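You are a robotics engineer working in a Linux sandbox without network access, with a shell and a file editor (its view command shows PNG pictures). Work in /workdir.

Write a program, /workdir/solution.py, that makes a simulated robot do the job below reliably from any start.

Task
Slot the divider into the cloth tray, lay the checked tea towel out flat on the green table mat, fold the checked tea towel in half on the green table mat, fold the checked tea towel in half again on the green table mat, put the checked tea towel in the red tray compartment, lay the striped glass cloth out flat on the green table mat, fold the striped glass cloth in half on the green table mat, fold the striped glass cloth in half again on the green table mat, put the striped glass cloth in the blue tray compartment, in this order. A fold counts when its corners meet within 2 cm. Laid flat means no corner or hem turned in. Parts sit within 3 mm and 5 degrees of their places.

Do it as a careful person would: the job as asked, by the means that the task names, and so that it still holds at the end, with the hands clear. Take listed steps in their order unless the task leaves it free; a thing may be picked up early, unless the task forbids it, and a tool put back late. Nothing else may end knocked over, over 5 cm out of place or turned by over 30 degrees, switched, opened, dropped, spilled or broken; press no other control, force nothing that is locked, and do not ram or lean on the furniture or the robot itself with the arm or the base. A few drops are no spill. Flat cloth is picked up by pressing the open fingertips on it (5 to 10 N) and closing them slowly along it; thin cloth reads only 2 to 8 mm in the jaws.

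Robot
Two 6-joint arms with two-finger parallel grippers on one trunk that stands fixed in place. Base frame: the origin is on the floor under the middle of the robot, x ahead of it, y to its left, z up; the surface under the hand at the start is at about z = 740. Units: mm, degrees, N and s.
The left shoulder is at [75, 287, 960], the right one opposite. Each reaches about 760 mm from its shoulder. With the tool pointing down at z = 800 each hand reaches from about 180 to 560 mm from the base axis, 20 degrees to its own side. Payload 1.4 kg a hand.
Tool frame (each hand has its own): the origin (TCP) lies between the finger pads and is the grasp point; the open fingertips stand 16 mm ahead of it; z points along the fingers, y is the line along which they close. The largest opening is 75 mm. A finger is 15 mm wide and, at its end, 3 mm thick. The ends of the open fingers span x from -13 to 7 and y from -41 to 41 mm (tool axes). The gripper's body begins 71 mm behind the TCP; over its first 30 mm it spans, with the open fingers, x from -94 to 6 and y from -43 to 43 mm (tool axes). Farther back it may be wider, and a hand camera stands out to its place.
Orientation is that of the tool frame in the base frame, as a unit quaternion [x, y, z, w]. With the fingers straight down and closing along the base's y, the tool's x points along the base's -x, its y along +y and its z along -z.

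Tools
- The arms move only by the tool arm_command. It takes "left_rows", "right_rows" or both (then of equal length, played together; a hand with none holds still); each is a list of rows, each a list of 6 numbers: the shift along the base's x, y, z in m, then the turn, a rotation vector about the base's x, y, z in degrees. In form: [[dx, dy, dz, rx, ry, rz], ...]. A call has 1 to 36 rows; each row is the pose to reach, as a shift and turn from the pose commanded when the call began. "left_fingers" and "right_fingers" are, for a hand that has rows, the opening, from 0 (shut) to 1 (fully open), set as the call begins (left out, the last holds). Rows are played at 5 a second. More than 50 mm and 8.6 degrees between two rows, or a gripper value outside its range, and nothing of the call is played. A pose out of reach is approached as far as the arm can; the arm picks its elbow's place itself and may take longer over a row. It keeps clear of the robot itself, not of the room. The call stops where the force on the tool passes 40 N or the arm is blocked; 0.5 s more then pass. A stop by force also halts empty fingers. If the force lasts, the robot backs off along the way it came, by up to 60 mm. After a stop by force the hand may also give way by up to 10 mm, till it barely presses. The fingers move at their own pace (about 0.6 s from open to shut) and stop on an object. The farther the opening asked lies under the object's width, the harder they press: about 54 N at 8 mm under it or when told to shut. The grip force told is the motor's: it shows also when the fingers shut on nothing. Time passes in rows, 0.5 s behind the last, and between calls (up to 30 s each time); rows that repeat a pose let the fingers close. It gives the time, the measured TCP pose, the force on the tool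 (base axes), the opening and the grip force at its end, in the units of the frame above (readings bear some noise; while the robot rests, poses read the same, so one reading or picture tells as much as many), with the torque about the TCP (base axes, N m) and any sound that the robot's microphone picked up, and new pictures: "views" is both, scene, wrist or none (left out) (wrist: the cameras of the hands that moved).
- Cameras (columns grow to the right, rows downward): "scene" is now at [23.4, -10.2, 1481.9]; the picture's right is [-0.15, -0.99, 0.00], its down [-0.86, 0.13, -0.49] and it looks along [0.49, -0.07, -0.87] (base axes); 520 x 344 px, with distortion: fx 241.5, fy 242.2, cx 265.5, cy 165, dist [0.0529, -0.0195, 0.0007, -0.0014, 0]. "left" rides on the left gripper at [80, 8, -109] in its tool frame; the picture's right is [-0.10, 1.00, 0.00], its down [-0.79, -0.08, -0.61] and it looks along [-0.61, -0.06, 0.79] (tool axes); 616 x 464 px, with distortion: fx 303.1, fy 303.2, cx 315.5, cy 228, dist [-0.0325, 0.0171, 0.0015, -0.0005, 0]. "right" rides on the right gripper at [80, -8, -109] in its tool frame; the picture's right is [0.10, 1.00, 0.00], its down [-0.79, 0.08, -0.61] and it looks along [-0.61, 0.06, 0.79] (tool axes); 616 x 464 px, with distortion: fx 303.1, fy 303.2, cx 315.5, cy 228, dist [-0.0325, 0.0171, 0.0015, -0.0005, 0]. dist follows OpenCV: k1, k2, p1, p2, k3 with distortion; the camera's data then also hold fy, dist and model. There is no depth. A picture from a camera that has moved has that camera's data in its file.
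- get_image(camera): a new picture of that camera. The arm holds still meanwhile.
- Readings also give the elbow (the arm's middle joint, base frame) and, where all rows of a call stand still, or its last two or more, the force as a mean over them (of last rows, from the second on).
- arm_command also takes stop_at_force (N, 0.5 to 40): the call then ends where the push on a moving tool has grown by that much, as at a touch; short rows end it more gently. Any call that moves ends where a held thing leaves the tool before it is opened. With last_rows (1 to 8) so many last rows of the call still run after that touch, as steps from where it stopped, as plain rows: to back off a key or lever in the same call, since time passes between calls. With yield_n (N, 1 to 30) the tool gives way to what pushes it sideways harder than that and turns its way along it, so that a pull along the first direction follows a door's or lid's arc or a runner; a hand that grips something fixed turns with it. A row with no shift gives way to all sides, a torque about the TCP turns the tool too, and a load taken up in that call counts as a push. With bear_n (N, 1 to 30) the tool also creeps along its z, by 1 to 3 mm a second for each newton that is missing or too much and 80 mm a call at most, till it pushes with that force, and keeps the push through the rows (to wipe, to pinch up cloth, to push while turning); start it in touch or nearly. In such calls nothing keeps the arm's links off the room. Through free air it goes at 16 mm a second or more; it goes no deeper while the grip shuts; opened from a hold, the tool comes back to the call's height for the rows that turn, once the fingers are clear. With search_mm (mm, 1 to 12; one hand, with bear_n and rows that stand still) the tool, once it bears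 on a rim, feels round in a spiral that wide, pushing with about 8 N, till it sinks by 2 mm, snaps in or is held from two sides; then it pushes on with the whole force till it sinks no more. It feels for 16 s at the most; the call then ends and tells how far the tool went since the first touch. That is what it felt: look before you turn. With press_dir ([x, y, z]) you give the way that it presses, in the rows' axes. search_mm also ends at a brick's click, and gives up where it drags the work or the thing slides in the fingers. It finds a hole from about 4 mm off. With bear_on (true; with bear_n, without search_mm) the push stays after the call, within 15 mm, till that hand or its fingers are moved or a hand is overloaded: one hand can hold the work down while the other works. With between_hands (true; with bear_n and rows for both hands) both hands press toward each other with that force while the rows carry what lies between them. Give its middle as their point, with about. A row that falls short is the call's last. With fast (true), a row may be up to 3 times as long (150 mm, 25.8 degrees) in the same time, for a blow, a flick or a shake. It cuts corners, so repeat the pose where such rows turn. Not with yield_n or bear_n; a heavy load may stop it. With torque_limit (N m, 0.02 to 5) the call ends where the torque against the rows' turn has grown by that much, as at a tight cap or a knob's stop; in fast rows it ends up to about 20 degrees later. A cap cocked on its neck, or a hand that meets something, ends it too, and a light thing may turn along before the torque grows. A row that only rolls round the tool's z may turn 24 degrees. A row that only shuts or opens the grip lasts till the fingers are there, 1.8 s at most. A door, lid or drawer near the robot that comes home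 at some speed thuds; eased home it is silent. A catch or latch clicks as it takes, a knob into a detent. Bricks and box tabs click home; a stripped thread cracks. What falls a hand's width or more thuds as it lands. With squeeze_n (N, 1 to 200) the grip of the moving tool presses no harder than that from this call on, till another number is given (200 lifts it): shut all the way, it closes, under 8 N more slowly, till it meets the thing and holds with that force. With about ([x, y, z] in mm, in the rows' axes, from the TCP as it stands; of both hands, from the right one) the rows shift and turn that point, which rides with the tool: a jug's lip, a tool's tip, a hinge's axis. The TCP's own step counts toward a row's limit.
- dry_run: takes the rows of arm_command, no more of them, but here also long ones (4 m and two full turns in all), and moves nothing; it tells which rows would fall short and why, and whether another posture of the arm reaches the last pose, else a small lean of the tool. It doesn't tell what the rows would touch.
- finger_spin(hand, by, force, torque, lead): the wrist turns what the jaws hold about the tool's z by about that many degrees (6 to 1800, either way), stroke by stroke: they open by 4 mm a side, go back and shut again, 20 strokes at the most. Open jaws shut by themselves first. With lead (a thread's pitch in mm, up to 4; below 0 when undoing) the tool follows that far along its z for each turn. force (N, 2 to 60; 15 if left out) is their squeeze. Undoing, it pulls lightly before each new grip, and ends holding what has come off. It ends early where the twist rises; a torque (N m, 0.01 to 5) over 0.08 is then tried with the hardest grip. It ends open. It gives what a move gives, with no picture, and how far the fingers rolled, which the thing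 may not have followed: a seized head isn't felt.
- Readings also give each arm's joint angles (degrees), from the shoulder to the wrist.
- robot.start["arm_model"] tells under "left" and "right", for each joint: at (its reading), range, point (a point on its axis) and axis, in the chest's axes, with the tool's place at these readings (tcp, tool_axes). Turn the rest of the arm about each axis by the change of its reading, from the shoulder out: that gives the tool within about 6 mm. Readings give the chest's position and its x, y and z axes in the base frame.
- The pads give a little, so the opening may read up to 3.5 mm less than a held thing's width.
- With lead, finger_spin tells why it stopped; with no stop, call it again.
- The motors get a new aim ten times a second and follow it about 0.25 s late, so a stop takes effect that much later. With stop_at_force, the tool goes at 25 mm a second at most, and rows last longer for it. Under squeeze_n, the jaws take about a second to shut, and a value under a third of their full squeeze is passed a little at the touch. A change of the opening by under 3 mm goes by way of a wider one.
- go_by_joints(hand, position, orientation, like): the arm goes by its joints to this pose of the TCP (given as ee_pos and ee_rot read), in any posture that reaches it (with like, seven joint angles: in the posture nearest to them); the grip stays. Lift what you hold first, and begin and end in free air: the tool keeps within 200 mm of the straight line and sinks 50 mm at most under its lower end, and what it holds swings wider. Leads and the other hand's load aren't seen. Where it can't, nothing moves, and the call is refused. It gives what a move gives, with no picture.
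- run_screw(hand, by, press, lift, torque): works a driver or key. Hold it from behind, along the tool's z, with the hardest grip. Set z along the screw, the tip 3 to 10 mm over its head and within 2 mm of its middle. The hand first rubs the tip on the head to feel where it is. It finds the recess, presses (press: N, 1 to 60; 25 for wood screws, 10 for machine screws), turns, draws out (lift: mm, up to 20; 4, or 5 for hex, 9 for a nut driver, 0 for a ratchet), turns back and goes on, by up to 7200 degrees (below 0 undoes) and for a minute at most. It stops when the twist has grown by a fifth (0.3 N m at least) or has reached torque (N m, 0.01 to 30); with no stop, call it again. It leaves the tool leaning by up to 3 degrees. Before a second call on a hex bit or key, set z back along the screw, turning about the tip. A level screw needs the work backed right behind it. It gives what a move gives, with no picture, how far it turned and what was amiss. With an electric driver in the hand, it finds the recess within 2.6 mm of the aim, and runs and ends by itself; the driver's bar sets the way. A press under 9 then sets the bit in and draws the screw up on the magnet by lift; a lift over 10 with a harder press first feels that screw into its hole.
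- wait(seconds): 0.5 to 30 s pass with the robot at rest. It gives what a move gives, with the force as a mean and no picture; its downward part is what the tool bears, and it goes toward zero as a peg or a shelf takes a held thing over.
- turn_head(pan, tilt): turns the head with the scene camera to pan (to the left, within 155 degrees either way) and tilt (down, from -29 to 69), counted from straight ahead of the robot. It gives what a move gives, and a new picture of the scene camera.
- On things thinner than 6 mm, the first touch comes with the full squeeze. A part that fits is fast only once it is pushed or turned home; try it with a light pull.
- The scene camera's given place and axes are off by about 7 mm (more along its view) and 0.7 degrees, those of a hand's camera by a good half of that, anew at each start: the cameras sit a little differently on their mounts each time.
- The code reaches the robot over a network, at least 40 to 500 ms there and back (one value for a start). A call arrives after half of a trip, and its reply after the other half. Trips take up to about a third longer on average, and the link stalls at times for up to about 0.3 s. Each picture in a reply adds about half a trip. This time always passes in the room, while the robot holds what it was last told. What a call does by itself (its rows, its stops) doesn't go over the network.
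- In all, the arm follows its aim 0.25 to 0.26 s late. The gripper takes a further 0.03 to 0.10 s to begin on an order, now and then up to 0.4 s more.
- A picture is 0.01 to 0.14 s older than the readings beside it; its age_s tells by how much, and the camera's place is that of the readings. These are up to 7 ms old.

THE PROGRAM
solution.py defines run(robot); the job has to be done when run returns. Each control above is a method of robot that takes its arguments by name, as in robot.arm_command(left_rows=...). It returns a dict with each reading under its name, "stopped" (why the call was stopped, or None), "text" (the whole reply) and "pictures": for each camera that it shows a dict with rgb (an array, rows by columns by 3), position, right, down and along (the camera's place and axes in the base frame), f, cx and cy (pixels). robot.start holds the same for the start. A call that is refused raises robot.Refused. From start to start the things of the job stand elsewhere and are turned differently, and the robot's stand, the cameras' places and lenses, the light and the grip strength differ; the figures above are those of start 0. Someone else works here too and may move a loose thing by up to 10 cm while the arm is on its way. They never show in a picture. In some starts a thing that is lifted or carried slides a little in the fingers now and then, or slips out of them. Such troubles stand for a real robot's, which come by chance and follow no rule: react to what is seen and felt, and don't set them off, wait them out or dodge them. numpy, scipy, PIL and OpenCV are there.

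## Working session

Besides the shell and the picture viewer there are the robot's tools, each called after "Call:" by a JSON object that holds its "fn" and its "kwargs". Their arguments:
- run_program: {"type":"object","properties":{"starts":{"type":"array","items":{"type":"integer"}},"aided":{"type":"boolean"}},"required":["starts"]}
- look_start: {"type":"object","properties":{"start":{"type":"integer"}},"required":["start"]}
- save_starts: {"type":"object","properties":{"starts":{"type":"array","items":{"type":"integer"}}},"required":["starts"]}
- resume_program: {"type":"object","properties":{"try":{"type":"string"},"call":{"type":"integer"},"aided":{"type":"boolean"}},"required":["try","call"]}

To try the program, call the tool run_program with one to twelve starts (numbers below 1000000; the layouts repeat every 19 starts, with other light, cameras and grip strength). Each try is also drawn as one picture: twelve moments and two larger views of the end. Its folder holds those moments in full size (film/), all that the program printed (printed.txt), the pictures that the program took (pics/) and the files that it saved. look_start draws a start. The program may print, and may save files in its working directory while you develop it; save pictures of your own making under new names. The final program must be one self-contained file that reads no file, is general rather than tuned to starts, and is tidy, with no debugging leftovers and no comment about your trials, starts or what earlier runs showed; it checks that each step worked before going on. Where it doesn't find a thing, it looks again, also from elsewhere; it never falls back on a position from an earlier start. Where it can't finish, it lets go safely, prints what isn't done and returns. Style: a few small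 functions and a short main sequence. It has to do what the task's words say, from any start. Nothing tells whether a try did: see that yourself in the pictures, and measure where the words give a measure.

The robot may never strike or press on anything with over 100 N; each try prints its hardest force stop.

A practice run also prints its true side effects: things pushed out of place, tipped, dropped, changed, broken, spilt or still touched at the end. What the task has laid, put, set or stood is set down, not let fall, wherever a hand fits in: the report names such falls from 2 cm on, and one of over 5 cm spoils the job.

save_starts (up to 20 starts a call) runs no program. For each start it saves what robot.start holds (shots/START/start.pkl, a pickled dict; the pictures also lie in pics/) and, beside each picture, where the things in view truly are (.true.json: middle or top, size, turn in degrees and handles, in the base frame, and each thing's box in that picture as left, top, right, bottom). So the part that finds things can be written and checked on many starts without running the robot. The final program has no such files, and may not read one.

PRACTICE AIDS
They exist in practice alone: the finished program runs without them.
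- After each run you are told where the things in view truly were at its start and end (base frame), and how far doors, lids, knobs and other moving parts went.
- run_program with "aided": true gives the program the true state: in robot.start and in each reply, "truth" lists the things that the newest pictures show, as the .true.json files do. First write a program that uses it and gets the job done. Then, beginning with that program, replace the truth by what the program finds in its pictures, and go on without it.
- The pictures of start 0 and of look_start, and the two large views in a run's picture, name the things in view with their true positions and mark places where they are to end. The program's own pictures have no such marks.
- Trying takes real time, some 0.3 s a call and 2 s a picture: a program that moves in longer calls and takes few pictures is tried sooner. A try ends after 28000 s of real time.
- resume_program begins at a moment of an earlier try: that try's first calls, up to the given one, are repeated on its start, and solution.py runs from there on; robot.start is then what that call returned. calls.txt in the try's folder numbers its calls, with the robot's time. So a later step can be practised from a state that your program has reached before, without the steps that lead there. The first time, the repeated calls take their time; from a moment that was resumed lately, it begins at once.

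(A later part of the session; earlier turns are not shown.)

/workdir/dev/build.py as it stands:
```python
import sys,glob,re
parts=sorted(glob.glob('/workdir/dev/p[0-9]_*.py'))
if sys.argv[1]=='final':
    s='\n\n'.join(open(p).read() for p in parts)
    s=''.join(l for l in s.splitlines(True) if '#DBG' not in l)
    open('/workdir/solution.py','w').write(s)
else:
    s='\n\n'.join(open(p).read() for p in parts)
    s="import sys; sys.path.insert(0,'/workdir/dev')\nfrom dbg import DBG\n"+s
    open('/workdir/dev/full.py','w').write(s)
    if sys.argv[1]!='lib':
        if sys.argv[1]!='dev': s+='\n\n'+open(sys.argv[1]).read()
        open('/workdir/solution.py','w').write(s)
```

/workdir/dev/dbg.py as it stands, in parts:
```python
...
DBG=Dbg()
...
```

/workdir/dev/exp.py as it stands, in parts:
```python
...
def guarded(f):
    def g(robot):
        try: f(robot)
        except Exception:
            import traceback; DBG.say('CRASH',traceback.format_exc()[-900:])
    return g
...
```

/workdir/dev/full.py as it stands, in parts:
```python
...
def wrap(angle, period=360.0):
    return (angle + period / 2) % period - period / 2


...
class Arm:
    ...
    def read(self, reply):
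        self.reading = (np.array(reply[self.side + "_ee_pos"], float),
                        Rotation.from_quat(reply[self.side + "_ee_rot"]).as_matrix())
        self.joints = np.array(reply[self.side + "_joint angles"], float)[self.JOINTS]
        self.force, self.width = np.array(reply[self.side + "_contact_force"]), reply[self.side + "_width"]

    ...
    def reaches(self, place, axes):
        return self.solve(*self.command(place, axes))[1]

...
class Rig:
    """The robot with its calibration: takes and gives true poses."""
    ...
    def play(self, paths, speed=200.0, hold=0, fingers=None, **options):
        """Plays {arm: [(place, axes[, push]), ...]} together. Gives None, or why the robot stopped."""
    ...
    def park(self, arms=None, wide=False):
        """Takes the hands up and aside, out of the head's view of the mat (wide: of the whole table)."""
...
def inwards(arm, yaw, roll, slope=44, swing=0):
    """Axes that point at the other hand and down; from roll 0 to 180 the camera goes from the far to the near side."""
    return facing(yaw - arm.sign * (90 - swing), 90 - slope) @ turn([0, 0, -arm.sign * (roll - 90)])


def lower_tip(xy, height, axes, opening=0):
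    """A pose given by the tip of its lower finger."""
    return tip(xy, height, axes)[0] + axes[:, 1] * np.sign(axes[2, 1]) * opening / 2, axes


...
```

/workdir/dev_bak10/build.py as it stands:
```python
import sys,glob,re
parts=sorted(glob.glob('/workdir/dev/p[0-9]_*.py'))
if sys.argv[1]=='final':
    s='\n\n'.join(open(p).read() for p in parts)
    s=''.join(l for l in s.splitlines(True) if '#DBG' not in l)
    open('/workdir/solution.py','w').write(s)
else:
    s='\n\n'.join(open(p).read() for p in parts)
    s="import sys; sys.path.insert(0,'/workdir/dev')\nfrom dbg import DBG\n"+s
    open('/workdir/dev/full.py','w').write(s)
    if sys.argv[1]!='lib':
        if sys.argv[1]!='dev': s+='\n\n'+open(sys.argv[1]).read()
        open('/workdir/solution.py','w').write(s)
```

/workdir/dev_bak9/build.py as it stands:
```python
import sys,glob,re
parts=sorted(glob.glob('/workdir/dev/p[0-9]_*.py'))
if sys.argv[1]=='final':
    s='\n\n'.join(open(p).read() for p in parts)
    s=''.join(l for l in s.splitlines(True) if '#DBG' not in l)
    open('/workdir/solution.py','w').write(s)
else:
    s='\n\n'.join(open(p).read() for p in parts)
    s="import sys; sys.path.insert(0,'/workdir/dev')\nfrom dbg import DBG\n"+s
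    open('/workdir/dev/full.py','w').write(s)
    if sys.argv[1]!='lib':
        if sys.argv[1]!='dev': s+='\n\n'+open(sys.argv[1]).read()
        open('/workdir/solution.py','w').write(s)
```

View /workdir/v.png

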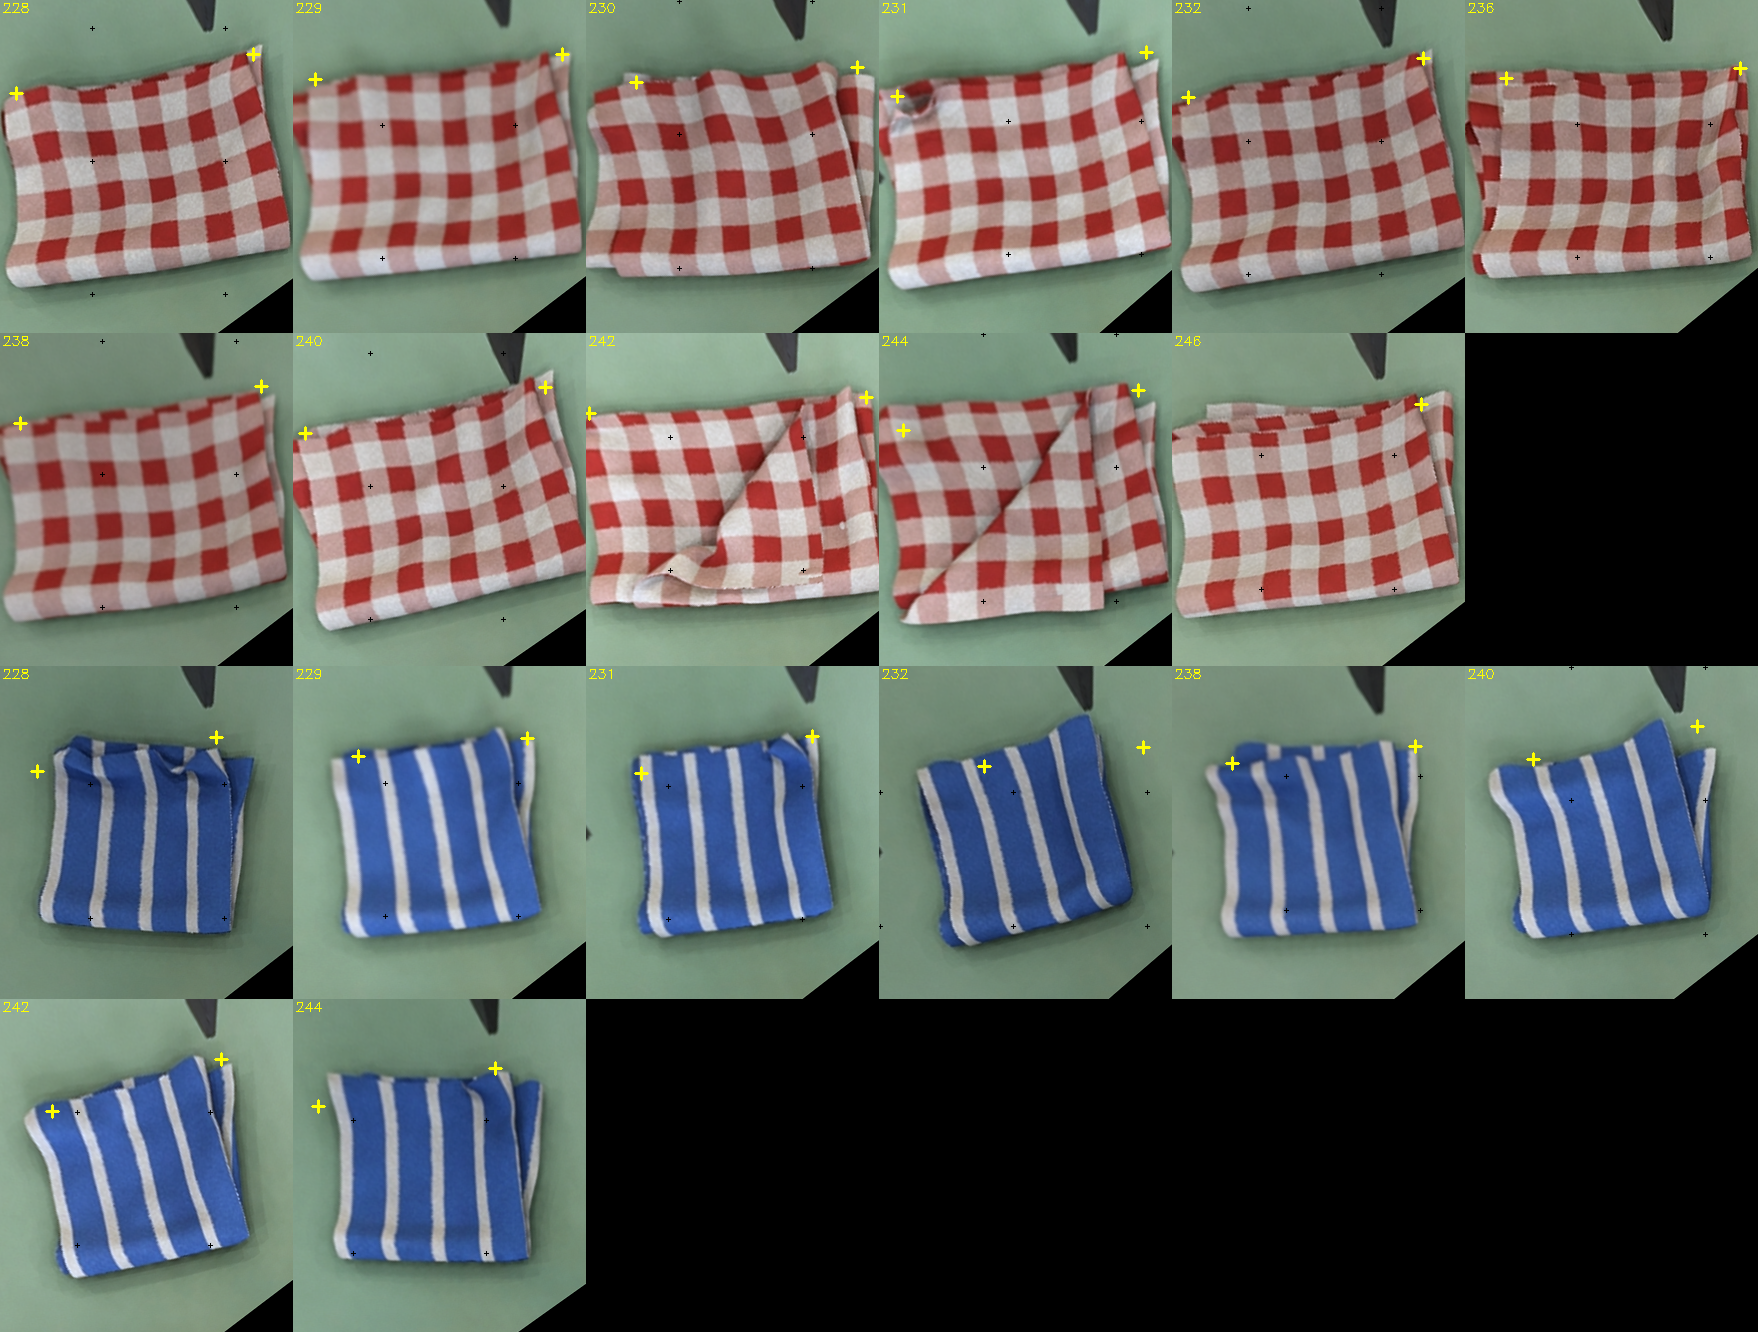

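```bash
cd /workdir; grep -n "TEDGE" runs/087_start249/log.txt | tail -1; awk '/\[13[0-9] |\[14[0-6] |\[15[0-9] |\[16[0-6] |\[17[0-9] |\[18[0-9] /' runs/087_start249/log.txt | grep -vE "park|  pic" | cut -c1-330 | head -70; for d in runs/08[67]_*; do echo "${d##*t} $(( ${d##*t} % 19 )) $(grep TEDGE $d/log.txt | tail -1 | sed -E 's/.*array//' | cut -c1-50) $(grep GRIP $d/log.txt | sed -E 's/.*\(([0-9]+).*/\1/' | tr '\n' ' ')"; done
```

```text
25:[54 82s] TEDGE 19.68 0.41 (array([285.9, -29.3]), np.float64(0.9098294787659609))
[130 255s] GRIP left (40, 0)
[131 255s] GRIP right (40, 0)
[132 263s]   . scoop |l [297.3 159.7 785.7] e[ 0.7 -0.   2. ] Fz1 w71.8 t28.6 |r [ 305.6 -164.4  784.1] e[ 0.9 -0.1  0.4] Fz-0 w72.5 t-28.7 
[132 263s] SP [-6.  43.8 12.1 71.8] [ -4.7 -44.   10.2  72.5]
[133 265s]   . scoop |l [295.2 155.7 741.9] e[0. 0. 0.] Fz1 w71.8 t31.4 |r [ 303.7 -162.   752.1] e[0. 0. 0.] Fz1 w72.5 t-31.1 
[133 265s]     ! ["right hand out of reach, approached as far as the arm can: row 4 (row 4: the arm would meet the robot's body; short by 10.0 mm and 1.0 degrees)"]
[133 265s] SP [ -5.4  40.7 -33.1  71.8] [ -4.3 -42.2 -23.   72.5]
[134 267s]   . scoop |l [335.8 180.3 862.6] e[-1.9  0.7 -1.9] Fz-1 w61.8 t14.2 |r [ 342.9 -183.   860.7] e[-3.5 -0.1 -3.8] Fz-2 w62.4 t-13.6 
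[134 267s] MISHAP fold_at_edge out of reach
[135 269s]   . let_go.grip |l [336.7 180.5 863.4] e[-1.   0.9 -1.1] Fz-1 w39.6 t14.1 |r [ 344.2 -182.9  862.3] e[-2.2  0.  -2.1] Fz-0 w40.2 t-13.8 
[139 276s] JUTS [22.2 26.5] -2.89 [261.1  -0.4]
[139 276s] JUT 22.17 [281.9 123.2] [550.1 121. ]
[139 276s] JUT 26.46 [ 288.8 -129.3] [ 547.8 -179. ]
[140 276s] GRIP left (40, 0)
[141 276s] GRIP right (40, 0)
[142 284s]   . scoop |l [298.4 158.3 786.6] e[ 1.7 -0.5  2.9] Fz2 w71.8 t28.9 |r [ 306.6 -165.9  785.7] e[ 1.9 -1.4  2. ] Fz2 w72.5 t-28.9 
[142 284s] SP [-4.8 43.2 12.8 71.8] [ -3.5 -45.4  11.7  72.5]
[143 286s]   . scoop |l [297.1 155.8 741.8] e[0. 0. 0.] Fz3 w71.8 t31.8 |r [ 304.2 -162.6  751.1] e[0. 0. 0.] Fz-0 w72.5 t-31.3 
[143 286s]     ! ["right hand out of reach, approached as far as the arm can: row 4 (row 4: the arm would meet the robot's body; short by 9.0 mm and 1.0 degrees)"]
[145 286s] SP [ -3.2  41.6 -33.4  71.8] [ -3.7 -42.4 -24.1  72.5]
[146 290s]   . scoop |l [334.6 180.7 859.4] e[-3.2  2.1 -5. ] Fz-2 w61.6 t13.6 |r [ 342.5 -184.6  861.9] e[-3.8 -1.6 -2.6] Fz-1 w62.6 t-13.4 
[146 290s] MISHAP fold_at_edge out of reach
[151 299s] JUTS [22.6 27.1] -3.12 [260.6  -2.8]
[151 299s] JUT 22.64 [281.9 117.6] [558.8 123.8]
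[151 299s] JUT 27.12 [ 288.8 -128.9] [ 546.1 -181.2]
[152 299s] GRIP left (40, 0)
[153 299s] GRIP right (40, 0)
[154 307s]   . scoop |l [298.1 152.4 784.9] e[ 1.7 -0.1  1.2] Fz2 w71.6 t28.8 |r [ 306.  -163.8  784. ] e[1.2 0.3 0.3] Fz2 w72.4 t-28.9 
[154 307s] SP [-4.7 43.6 11.2 71.6] [ -4.1 -43.6  10.1  72.4]
[155 309s]   . scoop |l [296.1 150.3 741.5] e[ 0.4 39.3  1.4] Fz1 w71.6 t31.8 |r [ 304.  -160.8  744.4] e[  1.5 -38.8   4.2] Fz4 w72.4 t-31.5 
[155 309s]     ! ["right hand out of reach, approached as far as the arm can: row 5 (row 5: the arm would meet the robot's body; short by 3.0 mm and 0.0 degrees)"]
[156 311s]   . scoop |l [296.  111.6 741.3] e[0.2 0.6 1.1] Fz1 w71.6 t31.8 |r [ 302.7 -122.9  743.4] e[ 0.2 -0.9  3.2] Fz0 w72.4 t-31.4 
[156 311s] SP [ -3.8   4.1 -33.8  71.6] [ -4.   -5.1 -31.8  72.4]
[157 312s]   . scoop |l [293.2 112.6 758.6] e[0.6 1.  0.1] Fz-5 w61.5 t31.7 |r [ 300.2 -122.2  753.1] e[ 0.9  0.5 -5.4] Fz-2 w62.6 t-31.4 
[157 312s]     ! ["right hand out of reach, approached as far as the arm can: row 3 (row 3: the arm would meet the robot's body; short by 8.0 mm and 0.0 degrees)"]
[157 312s] SP [ -3.3   2.5 -13.7  61.5] [ -3.3  -1.8 -19.5  62.6]
[158 314s]   . scoop |l [291.6 112.6 766.6] e[ 1.3  0.3 -1.1] Fz-2 w51.6 t31.5 |r [ 298.4 -122.4  762. ] e[ 1.3  0.9 -5.7] Fz-2 w52.5 t-31.2 
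[158 314s] SP [-1.7 -0.  -3.  51.6] [-2.   0.6 -7.7 52.5]
[159 315s]   . scoop |l [287.9 119.4 765.2] e[-0.   0.2 -1.3] Fz-1 w29.9 t24.1 |r [ 294.5 -130.5  760.6] e[-0.4 -0.2 -5.9] Fz-1 w30.6 t-24.0 
[159 315s] SP [-2.   0.2  2.7 29.9] [-2.7 -0.5 -2.1 30.6]
[160 317s]   . scoop |l [278.9 123.6 762.6] e[ 0.8 -0.9 -0.2] Fz0 w1.8 t15.6 |r [ 286.1 -135.2  757.9] e[ 0.7  0.8 -4.9] Fz-1 w0.1 t-15.0 
[160 317s] SP [-1.  -0.7  5.6  1.8] [-0.4  0.8  1.1  0.1]
[161 319s]   . scoop |l [310.7 125.  816.2] e[ 0.7  0.1 -0.8] Fz-1 w1.8 t11.1 |r [ 315.9 -135.9  810.2] e[-1.2 -0.6 -6.8] Fz-0 w0.1 t-10.5 
[163 319s] SP [30.   0.7 59.1  1.8] [28.7 -0.1 53.2  0.1]
[163 319s] SCOOP [1.8, 0.1]
[164 323s]   . fold |l [296.2 125.7 765.6] e[-1.6 -0.3 -0.7] Fz0 w1.8 t22.5 |r [ 306.3 -138.5  762.7] e[ 3.8  2.1 -3.6] Fz5 w0.1 t-23.4 
[165 325s]   . release |l [305.7 122.6 769.5] e[ 0.2 -0.3 -0.4] Fz1 w17.4 t22.9 |r [ 309.9 -138.   764.7] e[-0.5  0.3 -5.2] Fz-1 w18.0 t-22.7 
[166 328s]   . release |l [314.  168.8 810.3] e[-1.9 -1.  -2.3] Fz-2 w35.8 t22.8 |r [ 314.3 -182.5  808.6] e[-1.3  3.5 -4. ] Fz-3 w36.2 t-22.6 
[166 328s] MISHAP fold_at_edge a corner has slipped
[174 345s]   . touch |l [319.2 135.9 783.8] e[ 1.4 -1.2  1.8] Fz2 w7.9 t-0.0 |r [ 315.1 -115.4  783.7] e[-0.2 -0.   1.7] Fz2 w7.9 t0.1 
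[175 347s]   . touch |l [319.  137.5 766.6] e[1.2 0.4 1.6] Fz1 w7.9 t-0.0 |r [ 314.6 -115.4  767.3] e[-0.7  0.   2.3] Fz1 w7.9 t0.1 
[176 348s]   . touch |l [319.2 136.4 759. ] e[ 2.6 -0.3 -0. ] Fz8 w7.9 t-0.1 |r [ 312.1 -117.9  757.9] e[-3.9 -2.5 -1.1] Fz7 w7.9 t0.2 
[177 350s]   . stroke |l [313.9 125.2 759.2] e[ 9.6 -4.5  2.2] Fz8 w7.4 t0.4 |r [ 313.  -145.   757.9] e[ 4.2 19.9  0.9] Fz7 w7.7 t3.3 
[178 352s]   . stroke |l [313.9 125.2 797.5] e[ 0.  -0.  -1.7] Fz-1 w7.7 t0.5 |r [ 312.4 -147.1  796.2] e[-0.6 -2.  -1.7] Fz-1 w8.2 t3.4 
[180 355s] FOLD spread area 0.94 [14.8 25.6 40.6 40.6] out [0.4 5.1] [302.9 348.8 279.7 365.2] [446.7 -27.1] -2.9
[182 360s]   . touch |l [348.1 115.7 784.2] e[1.1 0.2 2.2] Fz0 w7.7 t-0.1 |r [ 335.5 -133.9  782.5] e[ 0.1 -0.7  0.5] Fz1 w8.2 t0.1 
[183 362s]   . touch |l [348.3 115.1 767. ] e[ 1.2 -0.4  2. ] Fz1 w7.7 t-0.1 |r [ 335.2 -133.   765.4] e[-0.2  0.2  0.4] Fz1 w8.2 t0.1 
[184 363s]   . touch |l [348.8 115.3 759. ] e[ 3.  -0.7  0. ] Fz6 w7.7 t-0.1 |r [ 332.9 -134.8  757.7] e[-2.6 -1.4 -1.3] Fz5 w8.2 t0.1 
[185 365s]   . stroke |l [325.3 106.1 759.2] e[ 20.9 -12.5   2.2] Fz7 w7.8 t-0.2 |r [ 320.4 -158.8  757.9] e[11.1 19.3  0.9] Fz6 w7.8 t2.4 
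[186 367s]   . stroke |l [325.3 105.4 796.9] e[-0.  -0.7 -2.3] Fz-2 w7.7 t-0.2 |r [ 319.3 -160.   796.7] e[-1.1 -1.2 -1.2] Fz-2 w7.9 t2.3 
[188 370s] FOLD spread area 0.90 [39.9 39.9 26.4 32.9] out [5.1 5.3] [302.8 350.7 284.  350.9] [456.9 -37.2] -1.02
228 0 ([283. , -30.8]), np.float64(0.3197308143000108)) 40 40 40 40 40 40 40 40 40 40 
229 1 ([273.8, -28.8]), np.float64(0.8591906244546267)) 40 40 40 40 40 40 40 40 
230 2 ([277.5, -28.5]), np.float64(0.4279208124244497)) 40 40 40 40 40 40 40 40 40 52 40 40 
231 3 ([277.3, -27.4]), np.float64(0.6568097838253436)) 40 40 40 40 40 40 40 40 
232 4 ([272.5, -37.1]), np.float64(0.021911092276232558) 40 40 40 40 40 40 40 40 
234 6 ([275.4, -38. ]), np.float64(-0.153865552801043)) 40 40 40 46 
236 8 ([274.1, -30.4]), np.float64(0.6764798051091956)) 40 40 40 40 
238 10 ([283.5, -26.6]), np.float64(0.5217337153172756)) 40 40 40 40 40 40 40 40 
240 12 ([280.6, -28.9]), np.float64(-0.2665531196215444)) 40 40 40 40 40 40 40 40 
242 14 ([265. , -35.9]), np.float64(0.22859168755671078)) 40 40 40 40 40 40 40 40 
244 16 ([278.4, -34.4]), np.float64(0.6814372012009159)) 40 40 40 40 40 40 40 40 
246 18 ([270.4, -19.9]), np.float64(0.994355046509964)) 40 40 40 46 
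249 2 ([285.9, -29.3]), np.float64(0.9098294787659609)) 40 40 40 40 40 40 40 40 40 52 40 40 
252 5 ([267.5, -30.5]), np.float64(0.6873214221996898)) 40 40 40 40 
253 6 ([275. , -31.3]), np.float64(0.45592981750576)) 40 40 40 40 40 40 40 40 
254 7 ([272.3, -31.9]), np.float64(0.3442865034444747)) 40 40 40 46 40 40 40 46 40 46 
255 8 ([277.5, -31.5]), np.float64(-0.044664175903820824 40 40 40 40 40 40 40 40 
256 9 ([281.7, -32.3]), np.float64(0.7788725958792104)) 40 40 40 40 40 40 40 40 40 40 
258 11 ([270.4, -27.1]), np.float64(0.9491473895367719)) 40 40 40 40 
260 13 ([266.3, -30. ]), np.float64(-0.023095929176282615 40 40 40 40 40 40 40 40 
261 14 ([279.7, -40.1]), np.float64(0.18445214382140307)) 40 40 40 40 40 40 40 40 
262 15 ([280.6, -30.8]), np.float64(0.3622387330931505)) 40 40 40 40 40 40 40 40 40 40 
263 16 ([278.9, -29.6]), np.float64(0.30107554411952603)) 40 40 40 40 40 40 40 40 
265 18 ([282.8, -30.7]), np.float64(0.26411585700575646)) 40 40 40 46 40 40 40 52 
```

```bash
cd /workdir; cat > dev/e47.py <<'E'
exec(open('/workdir/dev/exp.py').read())
def run(robot):
    rig=Rig(DBG.wrap(robot)); rig.park()
    def P(x,gap,sl,sr,roll): return {a:[lower_tip((x,-25+a.sign*gap/2),90,inwards(a,0,roll,s))] for a,s in zip(rig.arms,(sl,sr))}
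    for x,gap,op,roll,seq in ((370,90,8,180,[(s,s) for s in range(44,90,5)]),(295,90,8,180,[(s,s) for s in range(44,90,5)]),(480,80,36,172,[(36,s) for s in range(40,91,10)]),(480,80,36,172,[(s,s) for s in range(40,91,5)]),(525,260,36,172,[(s,s) for s in range(40,91,10)])):
        rig.play(P(x,gap+100,40,40,roll),fingers=dict.fromkeys(rig.arms,op)); out=[]
        for sl,sr in seq:
            for a in rig.arms: a.adrift=False
            p=P(x,gap,sl,sr,roll); ok=[a.reaches(*p[a][0]) for a in rig.arms]
            stop=rig.play(p,speed=60); out.append((sr,*map(int,ok),stop,rig.left.adrift or rig.right.adrift))
            if stop or out[-1][-1]: break
        print(x,gap,out)
    rig.play(P(400,300,40,40,180)); rig.park()
run=guarded(run)
E
python3 dev/build.py dev/e47.py
```

```text
(no output)
```

Call:
{"fn": "run_program", "kwargs": {"starts": [2], "aided": true}}

```text
start 2: the program ran to its end; ended at 64 s after 49 calls; force stops 0; side effects: none; picture: runs/088_start2/film.png
truly, at the start (base frame, mm): cloth tray middle [505.0, -430.0, 760.0], turned -90.0 degrees; tray divider middle [456.0, -264.0, 766.0], turned 2.0 degrees; checked tea towel middle [607.0, 301.0, 754.0]; green table mat top [575.0, -30.0, 741.0], turned -90.0 degrees; red tray compartment top [603.0, -430.0, 746.0], turned -90.0 degrees; striped glass cloth middle [398.0, 305.0, 750.0]; blue tray compartment top [407.0, -430.0, 746.0], turned -90.0 degrees; lemon curd jar middle [385.0, -660.0, 766.0], turned -90.0 degrees; plum jam jar middle [375.0, -755.0, 766.0], turned -90.0 degrees; shortbread box middle [505.0, -660.0, 756.0], turned 3.0 degrees; fudge box middle [490.0, -750.0, 755.0], turned -4.0 degrees
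truly, at the end (base frame, mm): cloth tray middle [505.0, -430.0, 760.0], turned -90.0 degrees; tray divider middle [456.0, -264.0, 766.0], turned 2.0 degrees; checked tea towel middle [607.0, 301.0, 754.0]; green table mat top [575.0, -30.0, 741.0], turned -90.0 degrees; red tray compartment top [603.0, -430.0, 746.0], turned -90.0 degrees; striped glass cloth middle [398.0, 305.0, 750.0]; blue tray compartment top [407.0, -430.0, 746.0], turned -90.0 degrees; lemon curd jar middle [385.0, -660.0, 766.0], turned -90.0 degrees; shortbread box middle [505.0, -660.0, 756.0], turned 3.0 degrees
370 90 [(44, 1, 1, None, False), (49, 1, 1, None, False), (54, 1, 1, None, False), (59, 1, 1, None, False), (64, 1, 1, None, False), (69, 1, 1, None, False), (74, 1, 1, None, False), (79, 1, 1, None, False), (84, 1, 1, None, True)]
295 90 [(44, 1, 1, None, False), (49, 1, 1, None, False), (54, 1, 1, None, False), (59, 1, 1, None, False), (64, 1, 1, None, False), (69, 1, 1, None, False), (74, 1, 1, None, False), (79, 1, 1, None, False), (84, 1, 1, None, False), (89, 1, 1, 'stopped in row 1 (left hand): the arm was blocked (arm near the other arm); the commanded pose is now the measured one', True)]
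480 80 [(40, 1, 1, None, False), (50, 1, 1, None, False), (60, 1, 1, None, False), (70, 1, 1, None, False), (80, 1, 1, None, False), (90, 1, 0, None, False)]
480 80 [(40, 1, 1, None, False), (45, 1, 1, None, False), (50, 1, 1, None, False), (55, 1, 1, None, False), (60, 1, 1, None, False), (65, 1, 1, None, False), (70, 1, 1, None, False), (75, 0, 1, None, False), (80, 0, 1, None, False), (85, 0, 0, 'stopped in row 1 (left hand): the arm was blocked (arm near the other arm); the commanded pose is now the measured one', True)]
525 260 [(40, 1, 1, None, False), (50, 1, 1, None, False), (60, 1, 1, None, False), (70, 0, 0, None, False), (80, 0, 0, None, False), (90, 0, 0, None, False)]
```

```bash
cd /workdir; python3 - <<'E'
import glob,re,numpy as np
A=lambda s:np.array(s.split(),float); R={}
for d in sorted(glob.glob('runs/08[67]_*')):
    L=[l for l in open(d+'/log.txt') if '] JUT ' in l]
    for a,b in zip(L[::2],L[1::2]):
        v=[]
        for l in (a,b):
            j=float(l.split('JUT ')[1].split()[0]); s,t=map(A,re.findall(r'\[([-\d. e]+)\]',l)); v.append((j,s,t))
        w=v[0][1][1]-v[1][1][1]+44; k='b2' if w<160 else 'r2' if w<230 else 'b1' if v[0][2][0]-v[0][1][0]<264 and w<285 else 'r1'
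        n=280 if k[0]=='b' else 300
        R.setdefault(k,[]).append([int(d[-3:])]+[x for j,s,t in v for x in (j,n-(t[0]-s[0])-j)]+[w])
for k,v in R.items():
    v=np.array(v); print(k,np.median(v[:,1:],0).round(1),v[:,1:].std(0).round(1))
    if k=='b2': print(v.round().astype(int).tolist())
E
```

```text
r1 [ 22.5   0.5  24.8   6.  294.7] [ 1.6  7.6  2.3 11.9  5. ]
r2 [ 23.4  -2.   27.7  -3.9 187.7] [2.7 6.5 3.1 5.6 9.8]
b1 [ 2.54e+01 -5.00e-01  2.47e+01  2.00e-01  2.69e+02] [1.4 3.9 1.5 3.2 4.9]
b2 [ 25.1   3.5  29.2  -2.6 131.6] [2.8 6.8 2.5 6.5 5. ]
[[228, 27, 8, 27, -8, 128], [228, 27, 12, 28, -4, 129], [229, 23, -9, 29, -3, 135], [231, 23, 3, 31, -1, 136], [232, 23, -9, 27, -14, 139], [238, 27, 4, 26, -2, 132], [240, 24, -9, 25, -10, 132], [242, 25, 5, 24, -8, 135], [244, 21, 3, 29, -3, 129], [253, 25, 3, 31, -3, 130], [254, 25, -5, 31, 10, 130], [254, 30, -1, 31, 3, 117], [255, 26, 4, 32, 1, 133], [256, 24, -10, 31, 3, 132], [256, 27, 9, 33, 15, 134], [260, 22, 9, 31, 5, 130], [261, 23, 6, 24, -7, 126], [262, 26, -6, 30, 0, 134], [262, 30, 0, 30, -5, 122], [263, 23, -3, 28, 4, 138], [265, 32, 10, 28, -5, 131]]
```

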